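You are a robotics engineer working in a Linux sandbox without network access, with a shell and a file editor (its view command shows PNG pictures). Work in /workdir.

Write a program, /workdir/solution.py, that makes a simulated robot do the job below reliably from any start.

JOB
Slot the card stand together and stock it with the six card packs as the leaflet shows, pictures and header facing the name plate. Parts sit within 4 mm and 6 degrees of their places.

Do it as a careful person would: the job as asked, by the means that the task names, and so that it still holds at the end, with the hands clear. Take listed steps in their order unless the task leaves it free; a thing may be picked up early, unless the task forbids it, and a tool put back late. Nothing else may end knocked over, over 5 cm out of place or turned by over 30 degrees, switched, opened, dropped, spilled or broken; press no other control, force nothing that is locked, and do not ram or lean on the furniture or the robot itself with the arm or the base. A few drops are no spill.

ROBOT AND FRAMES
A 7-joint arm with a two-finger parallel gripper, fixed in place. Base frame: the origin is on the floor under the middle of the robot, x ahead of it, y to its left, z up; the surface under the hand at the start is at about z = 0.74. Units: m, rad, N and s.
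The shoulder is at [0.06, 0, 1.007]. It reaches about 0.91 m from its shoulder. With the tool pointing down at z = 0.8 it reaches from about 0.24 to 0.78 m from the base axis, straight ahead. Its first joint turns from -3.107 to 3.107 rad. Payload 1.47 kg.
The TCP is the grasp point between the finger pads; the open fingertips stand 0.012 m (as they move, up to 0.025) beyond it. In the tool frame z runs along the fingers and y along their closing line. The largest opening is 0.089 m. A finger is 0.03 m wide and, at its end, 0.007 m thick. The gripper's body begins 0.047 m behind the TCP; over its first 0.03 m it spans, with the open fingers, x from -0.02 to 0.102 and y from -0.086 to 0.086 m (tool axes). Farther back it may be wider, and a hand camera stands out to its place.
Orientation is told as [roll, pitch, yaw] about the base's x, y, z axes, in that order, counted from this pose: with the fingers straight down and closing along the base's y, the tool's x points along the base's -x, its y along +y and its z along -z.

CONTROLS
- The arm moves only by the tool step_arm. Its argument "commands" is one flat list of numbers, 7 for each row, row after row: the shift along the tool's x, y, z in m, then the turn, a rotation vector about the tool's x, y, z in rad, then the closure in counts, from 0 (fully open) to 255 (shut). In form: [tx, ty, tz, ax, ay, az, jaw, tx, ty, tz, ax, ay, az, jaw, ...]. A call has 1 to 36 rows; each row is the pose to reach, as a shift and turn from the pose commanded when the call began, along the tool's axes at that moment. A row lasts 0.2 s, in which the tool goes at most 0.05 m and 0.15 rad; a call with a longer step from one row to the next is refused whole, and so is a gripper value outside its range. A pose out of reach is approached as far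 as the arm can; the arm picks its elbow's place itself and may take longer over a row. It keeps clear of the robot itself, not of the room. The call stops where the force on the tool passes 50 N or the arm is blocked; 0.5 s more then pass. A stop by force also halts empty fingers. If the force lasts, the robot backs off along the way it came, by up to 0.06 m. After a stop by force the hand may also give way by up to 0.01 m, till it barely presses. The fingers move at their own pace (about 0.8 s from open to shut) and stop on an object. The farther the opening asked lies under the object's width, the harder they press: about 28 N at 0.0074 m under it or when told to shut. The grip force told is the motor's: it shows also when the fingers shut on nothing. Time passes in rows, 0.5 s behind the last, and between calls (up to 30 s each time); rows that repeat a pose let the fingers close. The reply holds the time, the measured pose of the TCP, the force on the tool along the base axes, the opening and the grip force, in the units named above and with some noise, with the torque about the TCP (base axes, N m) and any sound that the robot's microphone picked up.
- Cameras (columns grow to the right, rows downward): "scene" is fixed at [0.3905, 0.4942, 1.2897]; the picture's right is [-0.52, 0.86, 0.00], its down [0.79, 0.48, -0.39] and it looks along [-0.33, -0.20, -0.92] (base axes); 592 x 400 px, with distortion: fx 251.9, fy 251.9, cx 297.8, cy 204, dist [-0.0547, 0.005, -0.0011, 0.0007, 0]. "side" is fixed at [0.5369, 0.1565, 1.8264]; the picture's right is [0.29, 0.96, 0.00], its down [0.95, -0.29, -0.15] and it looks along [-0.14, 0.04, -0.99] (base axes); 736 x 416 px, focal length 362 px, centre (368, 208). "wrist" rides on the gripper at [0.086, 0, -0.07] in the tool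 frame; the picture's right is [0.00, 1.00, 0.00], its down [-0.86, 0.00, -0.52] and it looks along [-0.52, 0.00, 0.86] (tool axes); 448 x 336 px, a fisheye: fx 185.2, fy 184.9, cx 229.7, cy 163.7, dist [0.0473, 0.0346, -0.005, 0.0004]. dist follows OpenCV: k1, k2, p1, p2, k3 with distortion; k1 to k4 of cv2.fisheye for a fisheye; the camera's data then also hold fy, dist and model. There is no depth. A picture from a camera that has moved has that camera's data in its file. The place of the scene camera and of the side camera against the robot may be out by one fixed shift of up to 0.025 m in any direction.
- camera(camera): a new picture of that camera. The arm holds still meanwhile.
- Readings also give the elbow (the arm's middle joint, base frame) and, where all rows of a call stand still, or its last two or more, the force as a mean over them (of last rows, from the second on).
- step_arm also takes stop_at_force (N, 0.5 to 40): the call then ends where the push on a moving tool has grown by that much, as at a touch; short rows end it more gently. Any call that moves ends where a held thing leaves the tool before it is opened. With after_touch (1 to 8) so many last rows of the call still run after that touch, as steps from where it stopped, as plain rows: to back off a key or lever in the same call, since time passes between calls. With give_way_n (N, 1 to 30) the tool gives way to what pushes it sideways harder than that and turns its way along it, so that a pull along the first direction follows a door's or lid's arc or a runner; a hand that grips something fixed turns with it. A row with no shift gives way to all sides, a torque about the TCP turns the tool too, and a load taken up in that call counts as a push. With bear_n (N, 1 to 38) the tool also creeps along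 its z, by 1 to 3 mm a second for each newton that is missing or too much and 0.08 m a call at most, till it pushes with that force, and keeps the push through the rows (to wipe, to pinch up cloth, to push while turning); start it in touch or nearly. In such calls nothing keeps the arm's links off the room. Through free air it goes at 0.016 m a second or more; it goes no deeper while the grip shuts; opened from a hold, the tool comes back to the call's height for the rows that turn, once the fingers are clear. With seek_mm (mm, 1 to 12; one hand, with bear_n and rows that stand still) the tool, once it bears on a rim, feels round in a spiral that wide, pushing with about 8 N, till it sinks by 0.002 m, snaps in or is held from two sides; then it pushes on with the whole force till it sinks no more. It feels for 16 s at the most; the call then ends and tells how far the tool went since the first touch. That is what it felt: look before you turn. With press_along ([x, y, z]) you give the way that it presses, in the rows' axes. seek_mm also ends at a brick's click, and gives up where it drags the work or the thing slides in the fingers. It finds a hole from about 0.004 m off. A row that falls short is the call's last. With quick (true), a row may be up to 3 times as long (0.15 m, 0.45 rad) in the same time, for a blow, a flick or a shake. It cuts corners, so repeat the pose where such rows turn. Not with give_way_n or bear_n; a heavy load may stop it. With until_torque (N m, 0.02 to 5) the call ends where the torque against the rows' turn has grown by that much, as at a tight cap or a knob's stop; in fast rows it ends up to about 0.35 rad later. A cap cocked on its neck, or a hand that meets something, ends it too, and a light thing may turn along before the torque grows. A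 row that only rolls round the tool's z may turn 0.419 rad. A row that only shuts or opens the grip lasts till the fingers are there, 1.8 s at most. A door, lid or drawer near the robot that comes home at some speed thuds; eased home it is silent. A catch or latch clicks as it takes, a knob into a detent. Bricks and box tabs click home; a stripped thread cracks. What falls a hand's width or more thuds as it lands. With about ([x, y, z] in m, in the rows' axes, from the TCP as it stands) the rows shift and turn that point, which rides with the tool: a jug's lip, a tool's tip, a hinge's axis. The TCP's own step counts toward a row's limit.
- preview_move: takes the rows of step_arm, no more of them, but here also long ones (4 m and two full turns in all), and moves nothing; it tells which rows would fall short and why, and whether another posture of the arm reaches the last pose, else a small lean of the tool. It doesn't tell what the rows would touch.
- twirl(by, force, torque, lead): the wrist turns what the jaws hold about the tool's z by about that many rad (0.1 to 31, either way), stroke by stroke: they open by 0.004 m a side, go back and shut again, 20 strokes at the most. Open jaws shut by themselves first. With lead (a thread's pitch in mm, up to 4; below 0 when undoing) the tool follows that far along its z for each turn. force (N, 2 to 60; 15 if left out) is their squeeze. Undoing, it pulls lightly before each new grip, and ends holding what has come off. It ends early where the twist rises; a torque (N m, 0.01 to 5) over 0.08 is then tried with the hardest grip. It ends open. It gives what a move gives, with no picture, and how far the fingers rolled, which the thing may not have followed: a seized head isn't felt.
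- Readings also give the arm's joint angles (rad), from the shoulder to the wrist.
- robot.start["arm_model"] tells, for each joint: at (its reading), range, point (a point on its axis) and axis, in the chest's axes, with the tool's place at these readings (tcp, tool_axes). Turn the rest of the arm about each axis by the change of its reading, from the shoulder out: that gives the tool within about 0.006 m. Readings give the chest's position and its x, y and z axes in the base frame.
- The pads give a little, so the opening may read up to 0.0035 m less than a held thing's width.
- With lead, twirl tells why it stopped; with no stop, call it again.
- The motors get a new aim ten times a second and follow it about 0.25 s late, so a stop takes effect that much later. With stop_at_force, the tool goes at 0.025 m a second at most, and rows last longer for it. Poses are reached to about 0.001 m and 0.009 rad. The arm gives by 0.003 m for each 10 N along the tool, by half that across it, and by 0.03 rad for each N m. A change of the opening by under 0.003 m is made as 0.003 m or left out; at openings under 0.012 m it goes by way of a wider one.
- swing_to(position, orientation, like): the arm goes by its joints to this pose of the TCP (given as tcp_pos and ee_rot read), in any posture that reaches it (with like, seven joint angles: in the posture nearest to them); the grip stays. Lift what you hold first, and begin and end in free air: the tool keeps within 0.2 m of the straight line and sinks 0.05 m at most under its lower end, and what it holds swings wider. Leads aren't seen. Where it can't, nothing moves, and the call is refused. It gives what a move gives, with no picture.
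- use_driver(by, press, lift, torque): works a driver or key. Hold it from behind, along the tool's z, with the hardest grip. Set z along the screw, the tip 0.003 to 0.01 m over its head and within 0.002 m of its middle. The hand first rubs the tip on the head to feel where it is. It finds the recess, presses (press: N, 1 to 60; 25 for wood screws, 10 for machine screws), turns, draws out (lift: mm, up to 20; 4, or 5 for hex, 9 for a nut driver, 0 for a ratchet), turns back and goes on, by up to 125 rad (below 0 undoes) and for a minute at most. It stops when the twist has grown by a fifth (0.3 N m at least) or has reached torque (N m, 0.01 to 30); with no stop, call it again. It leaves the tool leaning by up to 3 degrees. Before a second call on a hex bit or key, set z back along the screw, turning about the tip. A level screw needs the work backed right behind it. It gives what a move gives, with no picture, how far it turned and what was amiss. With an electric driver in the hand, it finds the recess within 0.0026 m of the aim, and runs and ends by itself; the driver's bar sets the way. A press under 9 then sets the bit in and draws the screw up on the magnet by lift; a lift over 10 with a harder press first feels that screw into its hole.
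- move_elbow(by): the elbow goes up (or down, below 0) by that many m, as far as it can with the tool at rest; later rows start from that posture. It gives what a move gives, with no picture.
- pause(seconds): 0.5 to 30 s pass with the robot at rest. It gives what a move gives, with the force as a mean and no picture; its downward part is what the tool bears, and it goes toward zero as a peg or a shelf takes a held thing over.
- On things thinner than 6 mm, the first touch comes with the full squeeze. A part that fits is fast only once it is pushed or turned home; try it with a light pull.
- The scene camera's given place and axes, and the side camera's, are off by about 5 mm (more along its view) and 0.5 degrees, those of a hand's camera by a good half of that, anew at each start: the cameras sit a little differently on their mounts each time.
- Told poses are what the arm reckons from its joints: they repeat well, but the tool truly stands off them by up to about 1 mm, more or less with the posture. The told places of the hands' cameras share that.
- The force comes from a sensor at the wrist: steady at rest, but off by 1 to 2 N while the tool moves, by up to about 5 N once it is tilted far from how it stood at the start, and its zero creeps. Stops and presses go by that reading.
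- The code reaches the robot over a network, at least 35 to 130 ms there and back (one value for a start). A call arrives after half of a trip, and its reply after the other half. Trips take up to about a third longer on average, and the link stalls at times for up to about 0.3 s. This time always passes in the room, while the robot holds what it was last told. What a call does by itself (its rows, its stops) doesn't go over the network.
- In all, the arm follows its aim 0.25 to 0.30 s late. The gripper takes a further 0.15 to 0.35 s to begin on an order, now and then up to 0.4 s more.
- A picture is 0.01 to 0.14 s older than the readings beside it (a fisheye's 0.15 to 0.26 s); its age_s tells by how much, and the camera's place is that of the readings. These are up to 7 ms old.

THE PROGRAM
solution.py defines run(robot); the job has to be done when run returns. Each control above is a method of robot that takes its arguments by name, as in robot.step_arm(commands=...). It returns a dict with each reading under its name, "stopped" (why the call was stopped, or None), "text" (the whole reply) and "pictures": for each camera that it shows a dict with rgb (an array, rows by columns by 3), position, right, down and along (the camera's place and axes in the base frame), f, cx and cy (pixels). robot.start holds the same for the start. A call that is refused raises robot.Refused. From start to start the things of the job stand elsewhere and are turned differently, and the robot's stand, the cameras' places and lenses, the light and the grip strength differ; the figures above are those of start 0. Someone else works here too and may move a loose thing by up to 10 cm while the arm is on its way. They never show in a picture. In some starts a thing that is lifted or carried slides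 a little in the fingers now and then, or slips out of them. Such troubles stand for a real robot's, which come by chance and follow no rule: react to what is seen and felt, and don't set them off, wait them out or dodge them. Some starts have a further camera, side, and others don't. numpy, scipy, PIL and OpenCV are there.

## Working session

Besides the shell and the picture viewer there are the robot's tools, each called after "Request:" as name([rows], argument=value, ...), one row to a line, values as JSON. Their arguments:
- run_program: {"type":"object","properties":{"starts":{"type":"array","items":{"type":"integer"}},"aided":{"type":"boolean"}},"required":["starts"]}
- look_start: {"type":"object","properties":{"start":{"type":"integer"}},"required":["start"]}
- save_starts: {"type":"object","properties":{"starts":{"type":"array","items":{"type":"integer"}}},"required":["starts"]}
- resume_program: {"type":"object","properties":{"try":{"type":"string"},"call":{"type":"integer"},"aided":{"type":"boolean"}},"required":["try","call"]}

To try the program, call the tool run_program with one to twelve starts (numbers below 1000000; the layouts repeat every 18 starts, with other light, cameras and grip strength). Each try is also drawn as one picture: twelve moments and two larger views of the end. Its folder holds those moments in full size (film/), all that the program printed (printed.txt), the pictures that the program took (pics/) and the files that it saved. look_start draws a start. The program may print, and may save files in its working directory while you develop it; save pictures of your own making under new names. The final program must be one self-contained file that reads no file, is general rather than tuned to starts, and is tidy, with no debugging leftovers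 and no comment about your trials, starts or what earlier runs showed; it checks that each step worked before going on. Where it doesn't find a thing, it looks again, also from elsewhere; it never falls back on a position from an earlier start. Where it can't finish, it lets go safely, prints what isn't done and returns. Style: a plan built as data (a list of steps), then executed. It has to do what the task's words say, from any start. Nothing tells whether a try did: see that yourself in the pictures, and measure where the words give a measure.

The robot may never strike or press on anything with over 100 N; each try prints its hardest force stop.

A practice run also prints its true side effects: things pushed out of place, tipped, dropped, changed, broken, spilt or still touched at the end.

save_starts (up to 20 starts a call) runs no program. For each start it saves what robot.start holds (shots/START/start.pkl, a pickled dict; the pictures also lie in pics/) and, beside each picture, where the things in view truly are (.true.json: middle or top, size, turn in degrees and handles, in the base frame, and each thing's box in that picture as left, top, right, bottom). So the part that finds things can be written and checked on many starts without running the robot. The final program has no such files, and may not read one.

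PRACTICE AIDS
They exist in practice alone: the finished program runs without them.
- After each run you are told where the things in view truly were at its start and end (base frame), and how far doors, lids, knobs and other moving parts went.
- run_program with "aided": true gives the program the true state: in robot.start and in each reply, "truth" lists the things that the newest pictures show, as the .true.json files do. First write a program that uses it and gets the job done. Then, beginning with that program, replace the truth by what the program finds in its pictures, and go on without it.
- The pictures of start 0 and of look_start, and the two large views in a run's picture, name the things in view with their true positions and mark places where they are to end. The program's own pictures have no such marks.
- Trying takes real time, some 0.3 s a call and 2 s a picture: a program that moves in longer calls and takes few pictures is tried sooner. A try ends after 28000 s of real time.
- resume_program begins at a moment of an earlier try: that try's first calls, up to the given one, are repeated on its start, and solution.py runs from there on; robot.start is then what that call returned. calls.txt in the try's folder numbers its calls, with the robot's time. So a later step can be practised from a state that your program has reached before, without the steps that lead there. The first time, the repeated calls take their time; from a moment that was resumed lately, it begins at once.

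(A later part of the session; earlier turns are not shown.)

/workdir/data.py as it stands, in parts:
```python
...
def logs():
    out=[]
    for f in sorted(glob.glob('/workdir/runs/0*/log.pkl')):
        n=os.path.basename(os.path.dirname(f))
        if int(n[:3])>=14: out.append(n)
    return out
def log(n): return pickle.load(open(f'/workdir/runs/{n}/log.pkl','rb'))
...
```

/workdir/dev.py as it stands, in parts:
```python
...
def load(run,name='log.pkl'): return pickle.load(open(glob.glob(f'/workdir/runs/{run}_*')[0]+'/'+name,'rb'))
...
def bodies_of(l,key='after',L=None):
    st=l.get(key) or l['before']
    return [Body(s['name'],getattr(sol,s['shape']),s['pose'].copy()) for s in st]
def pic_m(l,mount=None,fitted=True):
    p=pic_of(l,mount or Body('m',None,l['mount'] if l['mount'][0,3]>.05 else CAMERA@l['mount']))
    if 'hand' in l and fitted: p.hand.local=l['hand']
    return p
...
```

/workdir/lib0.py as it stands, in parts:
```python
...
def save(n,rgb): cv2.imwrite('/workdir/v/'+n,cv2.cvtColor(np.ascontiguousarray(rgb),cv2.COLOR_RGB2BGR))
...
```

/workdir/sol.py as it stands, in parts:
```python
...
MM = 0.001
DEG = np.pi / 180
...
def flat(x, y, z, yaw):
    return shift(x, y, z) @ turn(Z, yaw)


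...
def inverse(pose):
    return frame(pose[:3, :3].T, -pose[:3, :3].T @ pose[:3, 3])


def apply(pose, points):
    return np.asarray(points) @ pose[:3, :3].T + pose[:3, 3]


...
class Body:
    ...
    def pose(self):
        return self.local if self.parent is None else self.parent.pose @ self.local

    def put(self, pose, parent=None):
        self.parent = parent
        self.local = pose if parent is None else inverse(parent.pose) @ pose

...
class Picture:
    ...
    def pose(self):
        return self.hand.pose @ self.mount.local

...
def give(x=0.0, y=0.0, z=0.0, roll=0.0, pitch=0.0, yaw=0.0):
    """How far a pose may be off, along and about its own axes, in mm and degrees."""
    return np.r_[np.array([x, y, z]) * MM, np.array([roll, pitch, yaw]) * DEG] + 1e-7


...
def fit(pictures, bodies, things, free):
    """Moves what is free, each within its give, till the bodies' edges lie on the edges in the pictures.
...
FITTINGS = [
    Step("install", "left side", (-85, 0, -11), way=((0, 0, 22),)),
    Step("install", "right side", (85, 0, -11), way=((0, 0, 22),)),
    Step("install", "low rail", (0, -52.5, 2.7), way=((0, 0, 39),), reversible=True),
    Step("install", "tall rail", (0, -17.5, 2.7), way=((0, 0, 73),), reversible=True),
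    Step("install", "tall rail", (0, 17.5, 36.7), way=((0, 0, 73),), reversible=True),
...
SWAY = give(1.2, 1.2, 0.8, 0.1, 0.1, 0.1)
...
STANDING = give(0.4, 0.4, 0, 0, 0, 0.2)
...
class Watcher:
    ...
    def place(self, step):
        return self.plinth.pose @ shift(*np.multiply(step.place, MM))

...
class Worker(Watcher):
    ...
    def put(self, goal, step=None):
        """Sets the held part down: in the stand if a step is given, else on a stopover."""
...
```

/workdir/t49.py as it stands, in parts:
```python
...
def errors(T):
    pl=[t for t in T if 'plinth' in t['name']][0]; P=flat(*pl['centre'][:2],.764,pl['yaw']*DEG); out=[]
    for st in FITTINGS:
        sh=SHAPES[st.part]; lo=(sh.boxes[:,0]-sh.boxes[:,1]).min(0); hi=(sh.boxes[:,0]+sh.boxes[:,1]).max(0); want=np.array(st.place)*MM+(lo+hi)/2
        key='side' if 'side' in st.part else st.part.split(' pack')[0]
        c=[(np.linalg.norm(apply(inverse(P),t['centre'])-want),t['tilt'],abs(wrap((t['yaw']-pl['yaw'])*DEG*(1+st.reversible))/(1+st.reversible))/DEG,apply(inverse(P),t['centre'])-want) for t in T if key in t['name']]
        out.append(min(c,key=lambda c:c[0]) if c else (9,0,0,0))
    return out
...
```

```bash
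cd /workdir; cat t49.py t83.py t86.py src/z_dev.py
```

```text
# true end errors from the last truth in aided logs
from data import *
def errors(T):
    pl=[t for t in T if 'plinth' in t['name']][0]; P=flat(*pl['centre'][:2],.764,pl['yaw']*DEG); out=[]
    for st in FITTINGS:
        sh=SHAPES[st.part]; lo=(sh.boxes[:,0]-sh.boxes[:,1]).min(0); hi=(sh.boxes[:,0]+sh.boxes[:,1]).max(0); want=np.array(st.place)*MM+(lo+hi)/2
        key='side' if 'side' in st.part else st.part.split(' pack')[0]
        c=[(np.linalg.norm(apply(inverse(P),t['centre'])-want),t['tilt'],abs(wrap((t['yaw']-pl['yaw'])*DEG*(1+st.reversible))/(1+st.reversible))/DEG,apply(inverse(P),t['centre'])-want) for t in T if key in t['name']]
        out.append(min(c,key=lambda c:c[0]) if c else (9,0,0,0))
    return out
if __name__=='__main__':
  for n in logs():
    if n[:3] in sys.argv[1:]:
        L=log(n); T={}
        T=max((l['truth'] for l in L[-3:]),key=len); e=errors(T)
        print(n,len(T),' '.join(f'{x[0]*1000:.1f}' for x in e),'| tilt',max(abs(x[1]) for x in e),'yaw',round(max(x[2] for x in e)))
from t49 import *
import re
R=[]
for n in logs():
    if n[:3] in ('029','030','041','048','051','054'):
        L=log(n); T=max((l['truth'] for l in L[-3:]),key=len)
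        if len(T)<16: continue
        e=errors(T); txt=open(f'runs/{n}/detail.txt').read()
        fin=[np.array(m.split(),float) for m in re.findall(r'final \w+ pack \[(.*?)\]',txt)]
        if len(fin)!=6 or max(x[0] for x in e)>.008: continue
        for k,(x,st) in enumerate(zip(e[9:],FITTINGS[9:])):
            s=np.sign(st.place[0]); R.append((x[3][0]*1000*s,x[3][1]*1000,x[3][2]*1000,x[0]*1000,fin[k][0]*s,fin[k][1],k))
R=np.array(R); print(len(R),'true out,y,z,dist, own out,y'); print('mean',R.mean(0)[:6]); print('std',R.std(0)[:6]); print('pct dist',np.percentile(R[:,3],[50,90,99,100]))
print('out pct',np.percentile(R[:,0],[1,10,50,90,99])); print('own out pct',np.percentile(R[:,4],[1,10,50,90,99]))
for k in range(6): print(k,R[R[:,6]==k].mean(0)[:6])
print(R[np.argsort(-R[:,3])[:6]])
n=m=0
for f in glob.glob('runs/0*/detail.txt'):
    if f[5:8] in ('029','030','041','048','051','054'):
        for blk in re.split(r'\n(?=move |\*\* move )',open(f).read())[1:]:
            if re.match(r'move \w+ pack final',blk) and ' put ' in blk: n+=1; m+=blk.split(' put ')[0].count('measure_load')>2
print('retries',m,n)
from t85 import *
out=[]
for n in logs():
    if n[:3] in ('029','030','041','048','054'):
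        L=log(n); T=max((l['truth'] for l in L[-3:]),key=len)
        if len(T)<16: continue
        e=errors(T)
        if max(x[0] for x in e)>.008: continue
        y=np.array([x[3][1]*1000 for x in e]); pl=[t for t in T if 'plinth' in t['name']][0]; P=flat(*pl['centre'][:2],.764,pl['yaw']*DEG)
        pe=lambda l:(([s for s in l.get('after',l['before']) if s['name']=='plinth'][0]['pose'][:3,3]-P[:3,3])@P[:3,1]*1000)
        first=next(i for i,l in enumerate(L) if l['tag']=='take'); mid=next(i for i,l in enumerate(L) if l.get('name')=='shelf' and l['tag']=='put' and sum(s['placed'] for s in l['before'])>5)
        _,R=rows(n); z=[r[2][2] for r in R if r[1]=='measure_load']
        out.append((y[9:].mean(),y[9:].std(),y[:6].mean(),pe(L[first]),pe(L[mid]),pe(L[-1]),np.median(z),fmt(inverse(CAMERA)@L[-1]['mount'])[2],int(n.split('start')[1])))
out=np.array(sorted(out)); print('packs y, spread, panels y, plinth belief err first/mid/last, held z err, mount depth, start'); print(out.round(1)[[0,1,2,3,-4,-3,-2,-1]]); print(out.std(0).round(2),out.mean(0).round(2)); print(np.corrcoef(out.T)[0].round(2))


import pickle, traceback, builtins, sys, time
DETAIL = []; EVENTS = []
def note(*a): DETAIL.append(' '.join(map(str, a)))
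def event(*a): note('**', *a); EVENTS.append(' '.join(map(str, a)))
np.set_printoptions(suppress=True, precision=2, linewidth=200)
def fmt(T): v = untwist(T); return np.r_[v[:3]/MM, v[3:]/DEG].round(1)
f1 = lambda v: ' '.join(f'{x:.1f}' for x in v)
NAMES = {v: k for k, v in list(globals().items()) if isinstance(v, Shape)}
_find = find
def find(sights, family, things, hints=()):
    t = time.process_time(); r = _find(sights, family, things, hints); b = family[0]; v = sum(fit([s.picture for s in sights], family, things + family, {}).values())
    note('  find', b.name, r > .66, len(sights), f'{share(v):.2f}/{v[1].sum():.0f} {time.process_time() - t:.0f}s', fmt(b.pose), f'sound {r:.2f}'); return r
Base = Worker
class Worker(Base):
    def __init__(self, robot):
        super().__init__(robot); self.log = []; globals()['W'] = self
        cam = robot.camera
        def camera(**k):
            r = cam(**k); self.raw = r; self.calls += 1; return r
        robot.camera = camera; self.calls = 0
        st = robot.step_arm; seen = set()
        def step_arm(**k):
            r = st(**k); self.calls += 1; lines = [x for x in r['text'].split('\n') if not any(x.startswith(y) for y in ('t:', 'tcp_pos', 'ee_rot', 'ft_force', 'mean force', 'wrist_t', 'width', 'grip_f', 'joint', 'elbow', 'chest'))]
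            key = ''.join(c for c in ' '.join(lines) if not c.isdigit())
            if key not in seen or 'heard' in key: seen.add(key); note('  >>', r['t'], lines, r['stopped'])
            return r
        robot.step_arm = step_arm
        feel = self.arm.feel
        def feel2(pose, *a):
            r = feel(pose, *a); note('  feel', r, f1(fmt(inverse(pose) @ self.arm.tool)), '|', f1(self.arm.reading['ft_force'])); return r
        self.arm.feel = feel2
    def state(self):
        return [dict(name=b.name, shape=NAMES[b.shape], pose=b.pose, held=b is self.held, placed=b in self.placed.values(), parent=b.parent and b.parent.name) for b in self.things]
    def look(self):
        p = super().look(); self.pic = p; self.told = p.hand.pose; self.locals = {b: b.local for b in self.things}
        f = sys._getframe(1); names = []
        while f: names.append(f.f_code.co_name); f = f.f_back
        tag = next(n for n in names if n in ('survey', 'take_stock', 'measure_load', 'take', 'put', 'push'))
        self.log.append(dict(tag=tag, pic=self.raw['pictures']['wrist'], width=p.width, q=self.arm.reading['joint angles'], t=self.arm.reading['t'], truth=self.raw.get('truth'), before=self.state(), mount=self.mount.local, white=self.white)); p.entry = self.log[-1]
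        return p
    def measure(self, free):
        picture, found = super().measure(free); body = list(free)[-1]; l = self.log[-1]
        l.update(after=self.state(), name=body.name, index=self.things.index(body), hand=picture.hand.pose)
        out = f"{share(found[body]):.2f}/{found[body][1].sum():.0f} d[{f1(fmt(inverse(self.locals[body]) @ body.local))}] hand[{f1(fmt(inverse(self.told) @ picture.hand.pose)[:3])}]"
        out += ' ' + ','.join(f'{b.name}:{share(v):.2f}' for b, v in found.items() if b is not body and amiss(v, .6))
        note(len(self.log) - 1, f"t{self.arm.reading['t']:.0f}", l['tag'], body.name, out)
        return picture, found
    def measure_load(self):
        super().measure_load(); d = fmt(inverse(self.locals[self.held]) @ self.held.local); e = inverse(self.pic.hand.pose) @ self.pic.entry['after'][self.pic.entry['index']]['pose']
        if apart(e, self.held.local)[0] > 1e-6: event('swung', self.held.name, f1(d))
    def adjust(self, pictures, mount=False):
        found = super().adjust(pictures, mount)
        for p in pictures: p.entry.update(hand=p.hand.pose, mount=self.mount.local, after=self.state())
        note('adjust', len(pictures), f'#{len(self.log)}', f1(fmt(inverse(CAMERA) @ self.mount.local)), ' '.join(f'{b.name[:4]}:{share(v):.2f}' for b, v in found.items())); return found
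    def lose(self, body): event('lose', body.name); super().lose(body)
    def read(self, pictures, body):
        r = super().read(pictures, body)
        if r: (event if self.log[-1]['tag'] != 'survey' else note)('read turned', body.name)
        return r
    def shift_part(self, body, grip, goal, step):
        T = body.pose @ GRIPS[body.shape][0][grip]
        (note if step else event)('move', body.name, 'final' if step else 'aside', f'w{GRIPS[body.shape][1][grip] * 1000:.0f} lean {lean_of(T) / DEG:.0f}>{lean_of(goal.tools[grip]) / DEG:.0f}')
        super().shift_part(body, grip, goal, step)
    def push(self, body, first, last):
        event('push', body.name, f1((last - first)[:2, 3] / MM)); super().push(body, first, last)
    def review(self, pictures, steps):
        n = len(self.redone); super().review(pictures, steps)
        if len(steps) == 1 or len(self.redone) > n: event('review', steps[0] and steps[0].part, 'redo', [s.part for s in self.redone[n:]])
    def free_hand(self):
        e = sys._getframe(1).f_locals.get('last')
        if e: event(f"t{self.arm.reading['t']:.0f} #{len(self.log)} TROUBLE", e, self.held and self.held.name, f'z{self.arm.tool[2, 3]:.3f}'); note('   at', [f.name for f in traceback.extract_tb(e.__traceback__)])
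        super().free_hand()
_run = run
def run(robot):
    try: _run(robot)
    except Exception: print(traceback.format_exc()[-900:])
    finally:
        err = [np.abs(fmt(inverse(W.place(s)) @ b.pose)[:3]).max() for s, b in W.placed.items()]
        for s, b in W.placed.items(): note('final', s.part, fmt(inverse(W.place(s)) @ b.pose))
        print('; '.join(EVENTS)[:1500], '| worst', max(err or [0]))
        pickle.dump(W.log, open('log.pkl', 'wb')); open('detail.txt', 'w').write('\n'.join(DETAIL))
```

```bash
cd /workdir && cat src/c_camera.py
```

```text
# ---------------------------------------------------------------- pictures

LENS_CIRCLE = 222
EDGE_NOISE = 0.8
PROFILE_STEP = 0.25


class Picture:
    """A picture in linear light, with its lens, the hand that took it and the camera's mount on that hand."""

    def __init__(self, data, mount, width):
        self.rgb = data["rgb"].astype(np.float32) ** 2 / 255
        axes = np.array([data["right"], data["down"], data["along"]]).T
        told = frame(Rotation.from_matrix(axes).as_matrix(), data["position"])
        self.hand, self.mount, self.width = Body("hand", None, told @ inverse(CAMERA)), mount, width
        self.focal = np.array([data["f"], data.get("fy", data["f"])])
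        self.centre = np.array([data["cx"], data["cy"]])
        self.dist = data["dist"]
        spots = self.grid()[60:280:7, 70:380:7].reshape(-1, 2)
        self.grain = np.percentile(edge_profiles(self, spots, np.tile((0.6, 0.8), (len(spots), 1)), PROFILE_STEP), 45)

    @property
    def pose(self):
        return self.hand.pose @ self.mount.local

    def bend(self, angle):
        k, a2 = self.dist, angle * angle
        return angle * (1 + a2 * (k[0] + a2 * (k[1] + a2 * (k[2] + a2 * k[3]))))

    def pixels(self, local):
        """Pixels of points given in the camera's frame."""
        off = np.hypot(local[..., 0], local[..., 1]) + 1e-12
        return local[..., :2] * (self.bend(np.arctan2(off, local[..., 2])) / off)[..., None] * self.focal + self.centre

    def project(self, points):
        return self.pixels(apply(inverse(self.pose), points))

    def grid(self):
        return np.stack(np.indices(self.rgb.shape[:2])[::-1], axis=-1)

    def rays(self):
        """The direction of each pixel, in the base frame."""
        plane, angles = (self.grid() - self.centre) / self.focal, np.linspace(0, 1.5, 200)
        angle = np.interp(np.linalg.norm(plane, axis=-1, keepdims=True), self.bend(angles), angles)
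        return np.dstack([unit(plane) * np.sin(angle), np.cos(angle)]) @ self.pose[:3, :3].T

    def inside(self, pixels, margin=3):
        framed = (pixels > margin) & (pixels < np.array(self.rgb.shape[1::-1]) - 1 - margin)
        return framed.all(-1) & (np.linalg.norm(pixels - self.centre, axis=-1) < LENS_CIRCLE - margin)


def sample(image, pixels, method=cv2.INTER_LINEAR):
    grid = pixels.astype(np.float32).reshape(-1, pixels.shape[-2], 2)
    values = cv2.remap(image, grid, None, method)
    return values.reshape(pixels.shape[:-1] + image.shape[2:])


def hidden(eye, points, pose, boxes, grow=0.0):
    """Which points lie behind one of the boxes, seen from the eye."""
    back = inverse(pose)
    start = apply(back, points)
    way = apply(back, eye) - start
    way = np.where(np.abs(way) < 1e-9, 1e-9, way)[:, None]
    middle = (boxes[:, 0] - start[:, None]) / way
    half = (boxes[:, 1] + grow) / np.abs(way)
    return (np.maximum((middle - half).max(-1), 0) < np.minimum((middle + half).min(-1), 1)).any(-1)


def in_view(picture, points, things):
    """Which points neither the hand nor one of these things hides."""
    eye, shows = picture.pose[:3, 3], np.ones(len(points), bool)
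    points = points + 0.004 * unit(eye - points)
    blockers = [(body.pose, body.shape.boxes, MM) for body in things if body.shape is not BENCH]
    for pose, boxes, grow in [(picture.hand.pose, hand_boxes(picture.width)[:-2], 2 * MM), *blockers]:
        if shows.any():
            shows[shows] = ~hidden(eye, points[shows], pose, boxes, grow)
    return shows


def give(x=0.0, y=0.0, z=0.0, roll=0.0, pitch=0.0, yaw=0.0):
    """How far a pose may be off, along and about its own axes, in mm and degrees."""
    return np.r_[np.array([x, y, z]) * MM, np.array([roll, pitch, yaw]) * DEG] + 1e-7


def clear_edges(picture, body, things):
    """The edge points of a body that the picture shows well: their numbers, pixels and normals."""
    shape, pose, eye = body.shape, body.pose, picture.pose[:3, 3]
    to_camera = inverse(picture.pose) @ pose
    pixels = picture.pixels(apply(to_camera, shape.points))
    along = picture.pixels(apply(to_camera, shape.points + EDGE_SPACING * shape.tangents)) - pixels
    stride = np.ceil(2.2 / np.linalg.norm(along, axis=1).clip(1e-3)).astype(int)
    index = np.flatnonzero(picture.inside(pixels, 6) & (stride < 12) & (shape.order % stride == 0))
    points, normals = shape.points[index], unit(along)[:, ::-1] * (1, -1)
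    facing = np.einsum("nkj,nj->nk", shape.normals[index], apply(inverse(pose), eye) - points) > 0
    spread = picture.pixels(apply(to_camera, points[:, None] + shape.across[index])) - pixels[index, None]
    spread = np.abs(np.einsum("nkj,nj->nk", spread, normals[index])) * facing
    index = index[(spread >= 2.4).any(1) & ~((spread > 0.35) & (spread < 2.4)).any(1)]
    raised = apply(pose, shape.points + 0.3 * MM * shape.normals.sum(1))
    index = index[~hidden(eye, raised[index], pose, shape.boxes)]
    index = index[in_view(picture, raised[index], [other for other in things if other is not body])]
    return index, pixels[index], normals[index]


def edge_profiles(picture, pixels, normals, reach):
    """How strong a colour step there is at each offset from the pixels, along their normals."""
    count = int(reach / PROFILE_STEP) + 3
    lines = pixels[:, None] + PROFILE_STEP * np.arange(-count, count + 1)[:, None] * normals[:, None]
    sideways = (normals[:, ::-1] * (1, -1))[:, None]
    colours = sum(sample(picture.rgb, lines + k * sideways, cv2.INTER_CUBIC) for k in (-1, 0, 1)) / 3
    slope = colours[:, 6:] - colours[:, :-6]
    grey = slope.mean(-1, keepdims=True)
    level = 1.6 * cv2.blur(colours.mean(-1), (21, 1))[:, 3:-3].clip(0) + 4
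    return np.sqrt(grey[..., 0] ** 2 + 1.5 * ((slope - grey) ** 2).sum(-1)) / level


def nearest_edges(profiles):
    """The likeliest edge in each profile: its offset and its strength."""
    left, middle, right = profiles[:, :-2], profiles[:, 1:-1], profiles[:, 2:]
    at = PROFILE_STEP * (np.arange(middle.shape[1]) - middle.shape[1] // 2)
    rank = np.sqrt(middle) * np.exp(-(at / at[-1]) ** 2) * ((middle >= left) & (middle > right))
    rows, best = np.arange(len(profiles)), rank.argmax(1)
    left, middle, right = left[rows, best], middle[rows, best], right[rows, best]
    fine = 0.5 * (left - right) / np.minimum(left - 2 * middle + right, -1e-6)
    return at[best] + PROFILE_STEP * fine.clip(-0.8, 0.8), middle * (rank[rows, best] > 0)


def edge_slopes(picture, body, index, normals, movers):
    """The pixels of edge points, and how far each goes along its normal with each shift and turn of each mover."""
    back = inverse(picture.pose)
    local = apply(back @ body.pose, body.shape.points[index])
    pixels = picture.pixels(local)
    slope = ((picture.pixels(local[:, None] + 1e-5 * np.eye(3)) - pixels[:, None]) * normals[:, None]).sum(-1) / 1e-5
    rows = np.zeros((len(index), len(movers), 6))
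    links = [(link, back @ link.pose, 1) for link in body.chain()]
    for link, pose, sign in [*links, (picture.hand, back @ picture.hand.pose, -1), (picture.mount, np.eye(4), -1)]:
        if link in movers:
            both = np.hstack([slope @ pose[:3, :3], np.cross(local - pose[:3, 3], slope) @ pose[:3, :3]])
            rows[:, movers.index(link)] += sign * both
    return pixels, rows


def best_move(profiles, offsets, slopes):
    """The move, in units of its give, that brings the most points onto edges; found by narrowing samples."""
    random = np.random.default_rng(0)
    spread = np.percentile(np.linalg.norm(slopes, axis=1), 80)
    tries, size = np.vstack([np.zeros(6), 1.2 * random.normal(size=(900, 6))]), 1.0
    while True:
        blur = int(0.3 * size * spread / PROFILE_STEP)
        table = cv2.dilate(profiles / (profiles + 0.1), np.ones((1, 2 * blur + 1)))
        at = ((offsets + tries @ slopes.T) / PROFILE_STEP + table.shape[1] / 2).astype(int).clip(0, table.shape[1] - 1)
        best = tries[np.argsort(0.15 * (tries ** 2).sum(1) - table[np.arange(len(table)), at].sum(1))[:20]]
        if size * spread < 0.7:
            return best[0]
        size *= 0.4
        tries = np.vstack([best, np.repeat(best, 20, axis=0) + size * random.normal(size=(400, 6))])


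def fit(pictures, bodies, things, free):
    """Moves what is free, each within its give, till the bodies' edges lie on the edges in the pictures.

    Gives, for each body, how many edge points were found and how many should show, for the edges along each axis.
    """
    movers, sigma = list(free), np.array(list(free.values()))
    total = np.zeros_like(sigma)

    def visible():
        sights = [(picture, body, *clear_edges(picture, body, things)) for picture in pictures for body in bodies]
        return [sight for sight in sights if len(sight[2])]

    def advance(step):
        total[:] += step
        for mover, part in zip(movers, step * sigma):
            mover.local = mover.local @ twist(part)

    sights = visible()
    if sights and movers:
        slopes = sigma * np.vstack([edge_slopes(p, body, index, normals, movers)[1]
                                    for p, body, index, _, normals in sights])
        spread = np.linalg.norm(slopes, axis=2)
        reach = min(3 * np.percentile(np.linalg.norm(spread, axis=1), 99) + 2, 40)
        profiles = np.vstack([edge_profiles(p, pixels, normals, reach) for p, _, _, pixels, normals in sights])
        step = np.zeros_like(sigma)
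        for k in np.flatnonzero(spread.max(0) > 1):
            mine = spread[:, k] > 1e-3
            step[k] = best_move(profiles[mine], np.einsum("nmj,mj->n", slopes[mine], step), slopes[mine, k])
        advance(step)
    for reach in (3, 2, 1.75)[:3 if movers else 1]:
        matches, found = [], {body: np.zeros((2, 3)) for body in bodies}
        for picture, body, index, pixels, normals in visible():
            offset, strength = nearest_edges(edge_profiles(picture, pixels, normals, reach))
            weight = np.clip((strength - 1.2 * picture.grain) / 0.1, 0, 1)
            hits = (strength > 2.5 * picture.grain) & (np.abs(offset) < 1)
            axes = np.abs(body.shape.tangents[index]).argmax(1)
            found[body] += np.bincount(axes, hits, 3), np.bincount(axes, None, 3)
            matches.append((picture, body, index, pixels + offset[:, None] * normals, normals, weight))
        for scale in np.geomspace(reach / 2, reach / 4.5, 3 if movers else 0):
            matrix, vector = np.eye(total.size), -total.ravel()
            for picture, body, index, target, normals, weight in matches:
                pixels, rows = edge_slopes(picture, body, index, normals, movers)
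                rows, miss = (rows * sigma).reshape(len(index), -1), ((target - pixels) * normals).sum(1)
                trust = weight / (1 + (miss / scale) ** 2) ** 2 / EDGE_NOISE ** 2
                matrix += rows.T @ (rows * trust[:, None])
                vector += rows.T @ (trust * miss)
            advance(np.linalg.solve(matrix, vector).reshape(total.shape))
    return found


def share(found, doubt=2):
    """What part of a thing's edges was found, with some more points counted as not found."""
    hits, count = found.sum(1)
    return hits / (count + doubt)


def amiss(found, least):
    """Whether too few edges were found, in all or along one axis, for a thing to be where it was looked for."""
    hits, count = found
    return hits.sum() + 5 < least * count.sum() or (hits + 3 < 0.75 * least * count).any()
```

```bash
cd /workdir && python t83.py; python t86.py; cat data.py t85.py t42.py
```

```text
198 true out,y,z,dist, own out,y
mean [ 1.325 -0.205 -0.     1.697  1.441 -0.353]
std [0.706 1.07  0.    0.749 0.499 0.81 ]
pct dist [1.678 2.62  3.736 4.012]
out pct [-0.318  0.426  1.374  2.203  2.729]
own out pct [0.197 0.9   1.5   2.    2.4  ]
0 [ 0.954 -0.001 -0.     1.288  1.191 -0.124]
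1 [ 1.517 -0.094 -0.     1.806  1.585 -0.121]
2 [ 1.245  0.001 -0.     1.503  1.388 -0.13 ]
3 [ 1.583 -0.286 -0.     1.915  1.555 -0.348]
4 [ 1.229 -0.175 -0.     1.695  1.333 -0.515]
5 [ 1.423 -0.673 -0.     1.974  1.597 -0.879]
[[ 1.187 -3.832 -0.     4.012  2.    -1.8    5.   ]
 [ 2.308 -2.972 -0.     3.763  2.    -3.2    3.   ]
 [ 0.866 -3.633 -0.     3.735  0.1   -2.2    4.   ]
 [ 2.525 -2.547 -0.     3.587  1.7   -1.6    2.   ]
 [ 1.65   3.146 -0.     3.552  1.6    1.     4.   ]
 [ 1.799 -2.718 -0.     3.259  1.5   -2.6    5.   ]]
retries 1 199
packs y, spread, panels y, plinth belief err first/mid/last, held z err, mount depth, start
[[-2.7  0.9 -0.7 -1.2 -2.7 -2.2 -0.5 -3.1 91. ]
 [-1.3  0.9 -0.  -0.8 -0.8 -0.5 -0.1 -2.5 80. ]
 [-1.3  0.5 -0.4  0.1 -0.8 -0.6 -0.2  1.9 76. ]
 [-1.2  0.7 -0.2  0.5 -0.1 -0.1 -0.2  0.6 78. ]
 [ 0.7  1.2  0.6  0.8  0.1  1.  -0.1 -5.4 58. ]
 [ 0.8  0.9  0.3 -1.6 -0.5  0.8 -0.5  0.2 88. ]
 [ 1.   0.9  0.9 -0.1 -0.4 -0.5  0.   2.5 81. ]
 [ 1.1  0.9  0.9  0.2 -0.3  1.1  0.2 -6.3 73. ]]
[ 0.76  0.26  0.46  0.75  0.71  0.78  0.37  2.97 14.94] [-0.19  0.71  0.34 -0.34 -0.54  0.02 -0.27 -1.98 81.66]
[ 1.    0.12  0.72  0.09  0.46  0.5   0.21 -0.03 -0.12]
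from dev import *
import os
def logs():
    out=[]
    for f in sorted(glob.glob('/workdir/runs/0*/log.pkl')):
        n=os.path.basename(os.path.dirname(f))
        if int(n[:3])>=14: out.append(n)
    return out
def log(n): return pickle.load(open(f'/workdir/runs/{n}/log.pkl','rb'))
def survey_of(n):
    L=[l for l in log(n)[:35] if l["tag"]=="survey" and "after" in l]; return L
from t49 import *
def rows(n):
    L=log(n); T=max((l['truth'] for l in L[-3:]),key=len); pl=[t for t in T if 'plinth' in t['name']][0]; P=flat(*pl['centre'][:2],.764,pl['yaw']*DEG); out=[]
    for i,l in enumerate(L):
        if 'after' not in l or 'name' not in l or 'pack' not in l['name']: continue
        s=l['after'][l['index']]; own=s['pose']; c=[np.array(t['centre']) for t in l['truth'] if l['name'].split()[0] in t['name']]
        if not c: continue
        c=min(c,key=lambda c:np.linalg.norm(c-own[:3,3])); op=[s for s in l['after'] if s['name']=='plinth'][0]['pose']
        out.append((i,l['tag'],(own[:3,3]-c)@own[:3,:3]*1000,(op[:3,3]-P[:3,3])@P[:3,:3]*1000,own[:3,1]@l['hand'][:3,0],s['held']))
    return L,out
if __name__=='__main__':
  for n in sys.argv[1:]:
    L,R=rows(n); print(n,'mount',fmt(inverse(CAMERA)@L[-1]['mount']),'f',L[-1]['pic']['f'])
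    for r in R[-15:]: print('  ',r[0],r[1][:7],'pack err',r[2].round(1),'plinth err',r[3].round(1),round(r[4],1))
from t40 import *
def look(items,s=2,nc=3,crop=(70,20,390,280),marks=True):
    ims=[]
    for n,i in items:
        l=log(n)[i]; B=[b for b in bodies_of(l) if b.shape is not BENCH] if marks else []
        im=overlay(pic_m(l),B,s=s,crop=crop).copy(); cv2.putText(im,f"{n} {i}",(5,25),0,.8,(0,255,255),2); ims.append(im)
    save('s.png',grid(ims,nc))
if __name__=='__main__': look(eval(sys.argv[1]))
```

```bash
cd /workdir && python t85.py 041_start91; grep -n "move\|measure_load\| put \|feel\|final\|adjust" runs/041_start91/detail.txt | tail -75 | cut -c1-170
```

```text
041_start91 mount [-0.55  0.1  -3.09 -0.03  0.21 -0.06] f 185.2
   112 measure pack err [-1.   0.9 -2.2] plinth err [-1.2 -2.6  0. ] -1.0
   113 measure pack err [-1.6  1.1 -1.6] plinth err [-1.2 -2.7  0. ] -1.0
   114 put pack err [-0.9 -0.9 -0.3] plinth err [-1.3 -2.8  0. ] -1.0
   115 take pack err [-1.6  2.1 -0.1] plinth err [-1.3 -2.8  0. ] -1.0
   116 take pack err [-1.7  2.1 -2.7] plinth err [-1.3 -2.8  0. ] -1.0
   120 take pack err [-0.1  2.1 -0.2] plinth err [-2. -2.  0.] -1.0
   121 take pack err [0.3 2.5 0.7] plinth err [-2. -2.  0.] 0.0
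   122 take pack err [2.9 2.3 0.6] plinth err [-2. -2.  0.] -0.0
   123 measure pack err [ 0.8 -2.1  0.5] plinth err [-1.9 -2.1  0. ] -0.0
   124 put pack err [ 0.  -1.4 -0.1] plinth err [-1.8 -1.9  0. ] 0.0
   125 take pack err [ 0.9 -1.4  0. ] plinth err [-1.8 -1.9  0. ] -1.0
   126 take pack err [ 0.8  0.  -0. ] plinth err [-1.8 -1.9  0. ] -1.0
   127 measure pack err [-1.5  1.4 -1.6] plinth err [-1.8 -2.1  0. ] -1.0
   128 measure pack err [-0.8  1.4 -2.3] plinth err [-1.8 -2.3  0. ] -1.0
   129 put pack err [-1.5 -0.3 -0.5] plinth err [-1.8 -2.5  0. ] -1.0
200:  feel False 0.2 -0.2 0.4 -0.2 -0.3 0.0 | -0.2 0.6 -1.6
201:93 t711 measure_load rose pack 0.98/132 d[-0.0 0.0 -0.0 -0.0 0.1 -0.0] hand[0.9 -1.0 2.4] 
202:  feel True 4.1 -0.9 -2.5 -0.3 -0.2 -0.1 | 0.1 -0.1 -0.4
203:94 t718 put rose pack 0.97/103 d[-0.2 -0.7 -0.1 -0.1 0.1 -0.4] hand[1.2 -0.8 2.0] 
204:move rose pack final w76 lean 0>0
206:  feel False 0.5 0.3 -0.3 0.2 0.3 0.0 | -0.4 0.6 -0.7
208:  feel False -0.2 -0.1 -0.7 0.1 0.0 0.0 | -0.1 0.4 -1.3
209:97 t741 measure_load rose pack 0.91/200 d[-0.1 -0.1 -0.0 -0.1 0.1 -0.0] hand[-1.4 0.0 0.8] shelf:0.42
210:  feel False 0.0 -0.3 0.4 -0.2 0.0 0.2 | -0.2 0.6 -1.2
211:98 t744 measure_load rose pack 0.93/200 d[0.0 -0.0 -0.0 -0.1 -0.0 0.0] hand[-1.1 -0.4 1.3] 
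212:  feel False 0.4 1.0 -2.1 -0.1 0.0 0.1 | 0.3 0.2 3.0
213:99 t753 put rose pack 0.97/134 d[-0.2 -1.1 -2.5 -0.2 -0.1 -0.3] hand[-0.9 -0.5 1.0] 
214:move sunflower pack final w76 lean 0>0
216:  feel False -0.6 -0.1 0.0 -0.1 -0.1 -0.4 | 0.0 0.7 -0.7
218:  feel False -0.5 -0.6 0.1 0.0 -0.1 0.1 | -0.1 0.7 -1.2
219:102 t785 measure_load sunflower pack 0.99/200 d[0.0 0.2 -0.3 -0.4 -0.1 0.0] hand[-0.7 -0.9 0.6] 
220:  feel False 0.1 0.3 -0.2 0.1 -0.2 0.2 | 0.2 0.8 -1.2
221:103 t789 measure_load sunflower pack 0.99/200 d[0.0 0.0 -0.0 -0.1 -0.0 0.0] hand[-1.3 -0.1 1.1] 
222:  feel True 0.1 1.0 -3.0 -0.2 0.1 0.0 | -0.3 0.5 -0.3
223:104 t798 put sunflower pack 0.93/135 d[-0.6 -0.8 -2.8 0.2 -0.0 -0.2] hand[-0.4 -0.3 1.0] 
224:move sunflower pack final w76 lean 0>0
226:  feel False -0.5 0.1 0.8 -0.2 0.1 -0.1 | 0.1 0.3 -0.8
228:  feel False -0.4 0.3 -0.0 -0.2 0.1 -0.1 | 0.0 0.4 -1.2
229:107 t819 measure_load sunflower pack 0.94/198 d[-0.0 0.1 -2.9 -0.1 -0.1 -0.0] hand[-0.7 -0.3 1.3] shelf:0.42
230:  feel False -0.6 0.2 -0.6 0.0 0.1 0.2 | 0.0 0.4 -1.0
231:108 t822 measure_load sunflower pack 0.99/198 d[-0.0 0.1 -0.1 -0.1 0.1 -0.0] hand[-0.1 -0.1 0.8] shelf:0.38
232:  feel True -0.3 0.8 -3.3 0.2 0.2 -0.1 | 0.2 0.2 -0.2
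233:109 t831 put sunflower pack 0.88/132 d[-0.0 0.1 -3.0 -0.2 -0.1 -0.4] hand[-0.5 -0.6 1.5] shelf:0.45
234:move strawberry pack final w76 lean 0>0
236:  feel False 0.3 -0.6 0.0 0.1 -0.1 0.0 | 0.1 0.5 -0.5
238:  feel False -0.2 -0.0 0.4 0.1 -0.1 0.0 | 0.0 0.4 -1.2
239:112 t858 measure_load strawberry pack 0.94/198 d[0.0 0.5 -0.5 -0.4 -0.1 0.1] hand[-0.5 -0.4 1.4] shelf:0.30
240:  feel False -0.2 0.3 0.5 -0.1 0.0 -0.0 | 0.1 0.4 -1.2
241:113 t861 measure_load strawberry pack 0.93/198 d[0.0 0.2 -0.4 -0.1 -0.1 -0.0] hand[-0.6 -0.0 0.6] 
242:  feel True -0.1 -0.5 -2.4 -0.0 0.1 -0.3 | 0.1 1.0 0.0
243:114 t870 put strawberry pack 0.88/134 d[0.9 -1.7 -2.8 0.2 -0.2 0.1] hand[-0.5 -0.4 1.4] 
244:move strawberry pack final w76 lean 0>0
246:  feel False 0.4 -0.3 0.3 0.1 0.2 -0.1 | 0.1 0.3 -0.9
248:  feel False 0.1 0.2 0.2 0.1 0.2 -0.2 | 0.3 0.3 -1.5
253:  feel False 0.0 0.8 -0.6 0.0 0.0 0.0 | 0.3 0.4 -0.7
254:adjust 3 #120 -0.6 0.1 -3.1 -0.0 0.2 -0.1 rack:0.98 low :0.48 tall:0.43 left:0.87 righ:0.64 head:0.94 plin:0.82 stra:0.94 sunf:0.96 sunf:0.82 rose:0.98 shel:0.44 tall
256:adjust 3 #120 -0.6 0.1 -3.1 -0.0 0.2 -0.1 rack:0.98 low :0.41 tall:0.38 left:0.84 righ:0.62 head:0.96 plin:0.81 stra:0.93 sunf:0.95 sunf:0.82 rose:0.98 shel:0.44 tall
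257:move strawberry pack final w76 lean 0>0
260:** move strawberry pack aside w20 lean 55>35
262:  feel False 0.1 -0.2 0.2 -0.0 -0.0 -0.1 | 0.4 0.5 -0.8
264:  feel False 0.0 -0.6 -0.1 -0.1 -0.1 -0.0 | 0.7 0.8 -1.5
265:123 t993 measure_load strawberry pack 0.93/115 d[-0.1 0.0 0.2 0.0 0.0 -0.0] hand[0.7 -1.1 0.2] 
266:  feel True -3.7 -0.3 -5.4 -0.0 -0.0 0.1 | 0.1 -0.4 0.0
267:124 t1000 put strawberry pack 0.98/103 d[-0.5 0.2 -0.1 0.0 -0.0 0.2] hand[-0.8 -0.6 1.2] 
268:move strawberry pack final w76 lean 15>15
270:  feel False 0.2 0.1 0.1 -0.0 -0.1 0.2 | -0.1 0.7 -0.7
272:  feel False -0.4 0.4 0.2 -0.0 -0.1 0.2 | 0.0 0.4 -0.9
273:127 t1022 measure_load strawberry pack 0.96/214 d[-0.1 0.4 -0.4 -0.4 -0.0 0.0] hand[-0.9 -0.0 1.4] 
274:  feel False -0.3 -0.2 0.1 -0.1 0.1 0.3 | 0.3 0.1 -0.8
275:128 t1025 measure_load strawberry pack 0.98/214 d[0.0 0.2 -0.2 -0.1 -0.1 -0.0] hand[-0.9 0.0 1.7] shelf:0.37
276:  feel False 0.2 0.0 -0.2 -0.1 0.1 -0.2 | 0.2 -0.2 -0.8
277:129 t1033 put strawberry pack 0.94/137 d[0.1 -1.5 -3.0 1.1 -0.0 0.2] hand[-0.7 -0.2 1.4] 
278:adjust 3 #133 -0.6 0.1 -3.1 -0.0 0.2 -0.1 rack:0.99 low :0.78 tall:0.85 left:0.79 righ:0.70 head:0.92 plin:0.89 stra:0.95 sunf:0.98 sunf:0.96 rose:0.99 shel:0.71 tall
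279:adjust 3 #133 -0.6 0.1 -3.1 -0.0 0.2 -0.1 rack:0.99 low :0.78 tall:0.87 left:0.84 righ:0.75 head:0.91 plin:0.91 stra:0.98 sunf:0.98 sunf:0.95 rose:0.99 shel:0.71 tall
280:  feel False -0.4 0.2 0.4 -0.2 0.0 -0.1 | 0.1 0.3 -0.5
281:final left side [ 0.3  0.   1.3  0.3 -0.1 -0. ]
282:final right side [-0.7 -0.1  0.9 -0.2 -0.2 -0. ]
283:final low rail [   0.2    1.     0.1   -0.3    0.3 -179.8]
284:final tall rail [ -0.2   0.4   0.2  -0.3   0.5 180. ]
285:final tall rail [   0.2    0.7   -0.3   -0.5   -1.  -179.9]
286:final header [ 0.5  0.3  0.8 -0.   0.2  0.8]
287:final shelf [-0.3  0.8  0.3  0.  -0.2  0. ]
288:final shelf [ 0.2  1.1  0.4 -0.  -0.6 -0.3]
289:final shelf [ 0.1  0.8  0.1 -0.   0.   0.1]
290:final rose pack [-1.2 -0.8  0.6  0.4  0.2  0.4]
291:final rose pack [ 1.4 -1.1  0.3  0.1 -0.   0.1]
292:final sunflower pack [-1.7 -1.6  0.4  0.   0.2  0.4]
293:final sunflower pack [ 1.8 -0.5  0.3 -0.1  0.1  0.2]
294:final strawberry pack [-0.1 -2.2  0.3  0.6  0.3  0.6]
295:final strawberry pack [ 2.  -1.8 -0.   1.4  0.   0.2]
```

```bash
cd /workdir && cat t40.py; sed -n 40,173p src/a_geometry.py
```

```text
from data import *
def state(n,i,key='before'):
    L=log(n); w=Worker.__new__(Worker); w.things=bodies_of(L[i],key); w.bench=w.things[0]; w.rack=[b for b in w.things if b.name=='rack'][0]; w.plinth=[b for b in w.things if b.name=='plinth'][0]; w.placed={}; w.missing=[]; w.held=None; w.failed=[]
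    for s,b in zip(L[i][key],w.things):
        if s['parent']=='rack': b.put(b.pose,w.rack)
    for st in FITTINGS:
        for s,b in zip(L[i][key],w.things):
            if s['placed'] and b.name==st.part and w.in_place(st,b,.01,.2): w.placed[st]=b; b.put(b.pose,w.plinth)
    return w
if __name__=='__main__':
  for n,i in (('021_start28',19),):
    w=state(n,i); st=next(s for s in FITTINGS if s not in w.placed); print(st.part)
    for b in w.things:
        if b.name==st.part and b not in w.placed.values():
            sp=w.start(b); G=w.goals(st,sp.room); c,g,goal=best_grip(sp,G); print(c,g)
            for g in range(0,28):
                print(g,GRIPS[b.shape][2][g].round(1),sp.guess[g].round(1),round(sp.tightness(g),1),[(x.guess[g].round(1),round(x.tightness(g),1)) for x in G]) if g in(12,13,14,15) else 0


def turn(axis, angle):
    return frame(Rotation.from_rotvec(np.multiply(axis, angle)).as_matrix())


def flat(x, y, z, yaw):
    return shift(x, y, z) @ turn(Z, yaw)


def twist(step):
    return frame(Rotation.from_rotvec(step[3:]).as_matrix(), step[:3])


def untwist(pose):
    return np.r_[pose[:3, 3], Rotation.from_matrix(pose[:3, :3]).as_rotvec()]


def inverse(pose):
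    return frame(pose[:3, :3].T, -pose[:3, :3].T @ pose[:3, 3])


def apply(pose, points):
    return np.asarray(points) @ pose[:3, :3].T + pose[:3, 3]


def dot(a, b):
    return np.einsum("...j,...j", a, b)


def unit(vectors):
    return vectors / (np.linalg.norm(vectors, axis=-1, keepdims=True) + 1e-12)


def yaw_of(pose):
    return np.arctan2(pose[1, 0], pose[0, 0])


def lean_of(tools):
    return np.arccos(np.clip(-tools[..., 2, 2], -1, 1))


def wrap(angle):
    return (angle + np.pi) % (2 * np.pi) - np.pi


def apart(a, b):
    """Distance and angle between two poses."""
    step = untwist(inverse(a) @ b)
    return np.linalg.norm(step[:3]), np.linalg.norm(step[3:])


# ---------------------------------------------------------------- shapes

EDGE_SPACING = 1.25 * MM


def box(x, y, z):
    """A box from its spans in mm, as its middle and half size in m."""
    spans = np.array([x, y, z], float) * MM
    return np.array([spans.mean(1), np.ptp(spans, axis=1) / 2])


def within(boxes, points):
    return (np.abs(points[:, None] - boxes[:, 0]) < boxes[:, 1]).all(2).any(1)


def lowest(pose, boxes):
    return (apply(pose, boxes[:, 0])[:, 2] - boxes[:, 1] @ np.abs(pose[2, :3])).min()


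def oblong(u, v):
    return [(u[0], v[0]), (u[1], v[0]), (u[1], v[1]), (u[0], v[1])]


def prism(outline, axis, span, only=None):
    """Edges of an anticlockwise outline (mm) drawn out along an axis.

    An edge is its two ends and, for each of its faces, the normal and the way across.
    """
    w, u, v = np.roll(np.eye(3), -axis, axis=0)
    ring = [(a * u + b * v) * MM for a, b in outline]
    low, high = (w * s * MM for s in span)
    edges = []
    for k, here in enumerate(ring):
        before, after = ring[k - 1], ring[(k + 1) % len(ring)]
        out, last = unit(np.cross(after - here, w)), unit(np.cross(here - before, w))
        depth = -out * min(np.ptp(np.array(ring) @ out), 0.03)
        edges.append((here + high, after + high, w, depth, out, low - high))
        edges.append((here + low, after + low, -w, depth, out, high - low))
        if np.cross(last, out) @ w > 0.5:
            edges.append((here + low, here + high, last, before - here, out, after - here))
    return [e for e in edges if only is None or only((e[0] + e[1]) / 2 / MM)]


def mark(outline, axis, level, facing):
    """Edges of an outline drawn on a face."""
    edges = prism(outline, axis, (level, level))
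    normal = np.eye(3)[axis] * facing
    return [(a, b, normal, across, normal, -unit(across)) for a, b, n, across, _, _ in edges if n[axis] > 0.5]


class Shape:
    """A thing's edges, as points to look for in pictures, and the boxes that it fills."""

    def __init__(self, edges, boxes):
        self.boxes = np.array(boxes)
        rows, order = [], []
        for a, b, *faces in edges:
            half = max(0, int((np.linalg.norm(b - a) / 2 - 1.2 * MM) / EDGE_SPACING))
            ticks, tangent = range(-half, half + 1), unit(b - a)
            order += ticks
            rows += [[(a + b) / 2 + tangent * k * EDGE_SPACING, tangent, *faces] for k in ticks]
        rows = np.array(rows).reshape(-1, 6, 3)
        self.points, self.tangents, self.order = rows[:, 0], rows[:, 1], np.array(order, int)
        self.normals, self.across = rows[:, [2, 4]], rows[:, [3, 5]]


class Body:
    """A thing with a pose, which may ride on another."""

    def __init__(self, name, shape, pose, parent=None):
        self.name, self.shape, self.local, self.parent = name, shape, pose, parent

    @property
    def pose(self):
        return self.local if self.parent is None else self.parent.pose @ self.local

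    def put(self, pose, parent=None):
        self.parent = parent
        self.local = pose if parent is None else inverse(parent.pose) @ pose

    def chain(self):
        return [self] + (self.parent.chain() if self.parent else [])
```

```bash
cd /workdir && grep -n "def bodies_of" -A14 *.py | head -40; grep -n "def pic_m" -A6 *.py | head; grep -n "def logs" -B2 -A3 dev.py data.py | head -20; ls runs | tail -50 | tr '\n' ' '
```

```text
dev.py:37:def bodies_of(l,key='after',L=None):
dev.py-38-    st=l.get(key) or l['before']
dev.py-39-    return [Body(s['name'],getattr(sol,s['shape']),s['pose'].copy()) for s in st]
dev.py-40-def pic_m(l,mount=None,fitted=True):
dev.py-41-    p=pic_of(l,mount or Body('m',None,l['mount'] if l['mount'][0,3]>.05 else CAMERA@l['mount']))
dev.py-42-    if 'hand' in l and fitted: p.hand.local=l['hand']
dev.py-43-    return p
dev.py-44-def show(run,idx,s=2,nc=2,crop=(20,0,440,290),key='after'):
dev.py-45-    L=load(run); ims=[]
dev.py-46-    for i in idx:
dev.py-47-        l=L[i]; B=[b for b in bodies_of(l,key) if b.shape is not BENCH]
dev.py-48-        im=overlay(pic_m(l),B,s=s,crop=crop).copy(); cv2.putText(im,f"{i} {l['tag']}",(5,25),0,.8,(0,255,255),2); ims.append(im)
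dev.py-49-    save('s.png',grid(ims,nc))
dev.py-50-def shown(run,idx,s=2,nc=2,crop=(20,0,440,290),key='after',marks=True):
dev.py-51-    L=pickle.load(open(f'/workdir/runs/{run}/log.pkl','rb')); ims=[]
dev.py:40:def pic_m(l,mount=None,fitted=True):
dev.py-41-    p=pic_of(l,mount or Body('m',None,l['mount'] if l['mount'][0,3]>.05 else CAMERA@l['mount']))
dev.py-42-    if 'hand' in l and fitted: p.hand.local=l['hand']
dev.py-43-    return p
dev.py-44-def show(run,idx,s=2,nc=2,crop=(20,0,440,290),key='after'):
dev.py-45-    L=load(run); ims=[]
dev.py-46-    for i in idx:
data.py-1-from dev import *
data.py-2-import os
data.py:3:def logs():
data.py-4-    out=[]
data.py-5-    for f in sorted(glob.glob('/workdir/runs/0*/log.pkl')):
data.py-6-        n=os.path.basename(os.path.dirname(f))
042_start112 042_start113 042_start114 042_start115 042_start116 042_start117 042_start118 042_start119 043_start114 044_start117 045_start117 046_start119 047_start120 047_start121 047_start122 047_start123 047_start124 047_start125 047_start126 047_start127 047_start128 047_start129 048_start122 048_start123 049_start123 050_start123 051_start123 052_start94 052_start95 052_start96 052_start97 053_start96 054_start58 054_start61 054_start62 054_start64 054_start67 054_start68 054_start98 054_start99 055_start130 055_start131 055_start132 055_start133 055_start134 055_start135 055_start136 055_start137 055_start138 055_start139 
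```

```bash
cd /workdir && cat > t87.py <<'E'
# dataset of final pack placements: entries round the release, with the true offset
from t49 import *
D=[]
for n in logs():
    if n[:3] in ('029','030','041','048','051','054'):
        L=log(n); T=max((l['truth'] for l in L[-3:]),key=len)
        if len(T)<16: continue
        e=errors(T)
        if max(x[0] for x in e)>.008: continue
        pl=[t for t in T if 'plinth' in t['name']][0]; P=flat(*pl['centre'][:2],.764,pl['yaw']*DEG)
        for i,l in enumerate(L):
            if l['tag']=='put' and 'pack' in l.get('name','') and l['after'][l['index']]['placed']:
                own=l['after'][l['index']]['pose']
                c=[np.array(t['centre']) for t in l['truth'] if l['name'].split()[0] in t['name']]
                if not c: continue
                c=min(c,key=lambda c:np.linalg.norm(c-own[:3,3])); loc=apply(inverse(P),c)/MM
                k=min(range(9,15),key=lambda k:np.linalg.norm(loc-FITTINGS[k].place))
                keep=lambda l:{a:b for a,b in l.items() if a!='truth'}
                D.append(dict(n=n,i=i,k=k,true=loc-FITTINGS[k].place,panels=np.mean([x[3] for x in e[:6]],0)/MM,P=P,put=keep(l),loads=[keep(x) for x in L[i-2:i]],end=e[k][3]/MM))
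pickle.dump(D,open('packs.pkl','wb')); print(len(D))
E
python t87.py; ls -la packs.pkl; cat > t88.py <<'E'
from data import *
D=pickle.load(open('packs.pkl','rb'))
def things_of(l,key):
    B=bodies_of(l,key); pl=[b for b in B if b.name=='plinth'][0]
    for s,b in zip(l[key],B):
        if s['parent']=='plinth': b.put(b.pose,pl)
    return B,pl
def off(b,pl,k): return apply(inverse(pl.pose),b.pose[:3,3])/MM-FITTINGS[k].place
if __name__=='__main__':
  R=[]
  for d in D:
    l=d['put']; B,pl=things_of(l,'after'); b=B[l['index']]; r=[off(b,pl,d['k'])]
    for g in (give(2,2,0.2,0.5,0.5,0.8),give(2,2,0.2,1,0.3,0.8)):
        B,pl=things_of(l,'before'); b=B[l['index']]; b.local[2,3]=FITTINGS[d['k']].place[2]*MM; p=pic_m(l,fitted=False)
        fit([p],B[2:],B,{p.hand:SWAY,pl:STANDING,b:g}); r.append(off(b,pl,d['k']))
    R.append([d['true'],d['end'],d['panels'],*r])
  R=np.array(R); np.save('R88.npy',R); y=R[:,:,1]
  print('true put vs end',(y[:,0]-y[:,1]).std(),np.abs(y[:,0]-y[:,1]).max())
  print('true y',y[:,0].mean(),y[:,0].std(),'rel panels',(y[:,0]-y[:,2]).std())
  for j in range(3,R.shape[1]):
    e=y[:,0]-y[:,j]; print(j,'own',y[:,j].mean().round(2),y[:,j].std().round(2),'z',R[:,j,2].mean().round(2),R[:,j,2].std().round(2),'resid',e.mean().round(2),e.std().round(2),np.sort(e)[[0,1,2,-3,-2,-1]].round(1),'rel',(e-y[:,2]).std().round(2),'slope',np.polyfit(y[:,j],y[:,0],1).round(2))
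E
time python t88.py
```

```text
196
-rw-r--r-- 1 agent agent 269750414 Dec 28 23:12 packs.pkl
true put vs end 0.24373094992902503 0.9781476007338366
true y -0.1907019128103562 1.0656345062279426 rel panels 0.9200943725851682
3 own -0.6 0.63 z 0.42 0.56 resid 0.41 0.79 [-2.3 -1.9 -1.8  2.   2.   2.1] rel 0.62 slope [1.15 0.5 ]
4 own -0.45 0.75 z 0.03 0.06 resid 0.26 0.76 [-1.8 -1.7 -1.7  1.9  2.   2.3] rel 0.59 slope [0.99 0.25]
5 own -0.49 0.74 z 0.03 0.06 resid 0.3 0.75 [-1.8 -1.7 -1.7  2.   2.   2.1] rel 0.59 slope [1.02 0.31]
real	1m11.347s
user	1m54.880s
sys	0m0.237s
```

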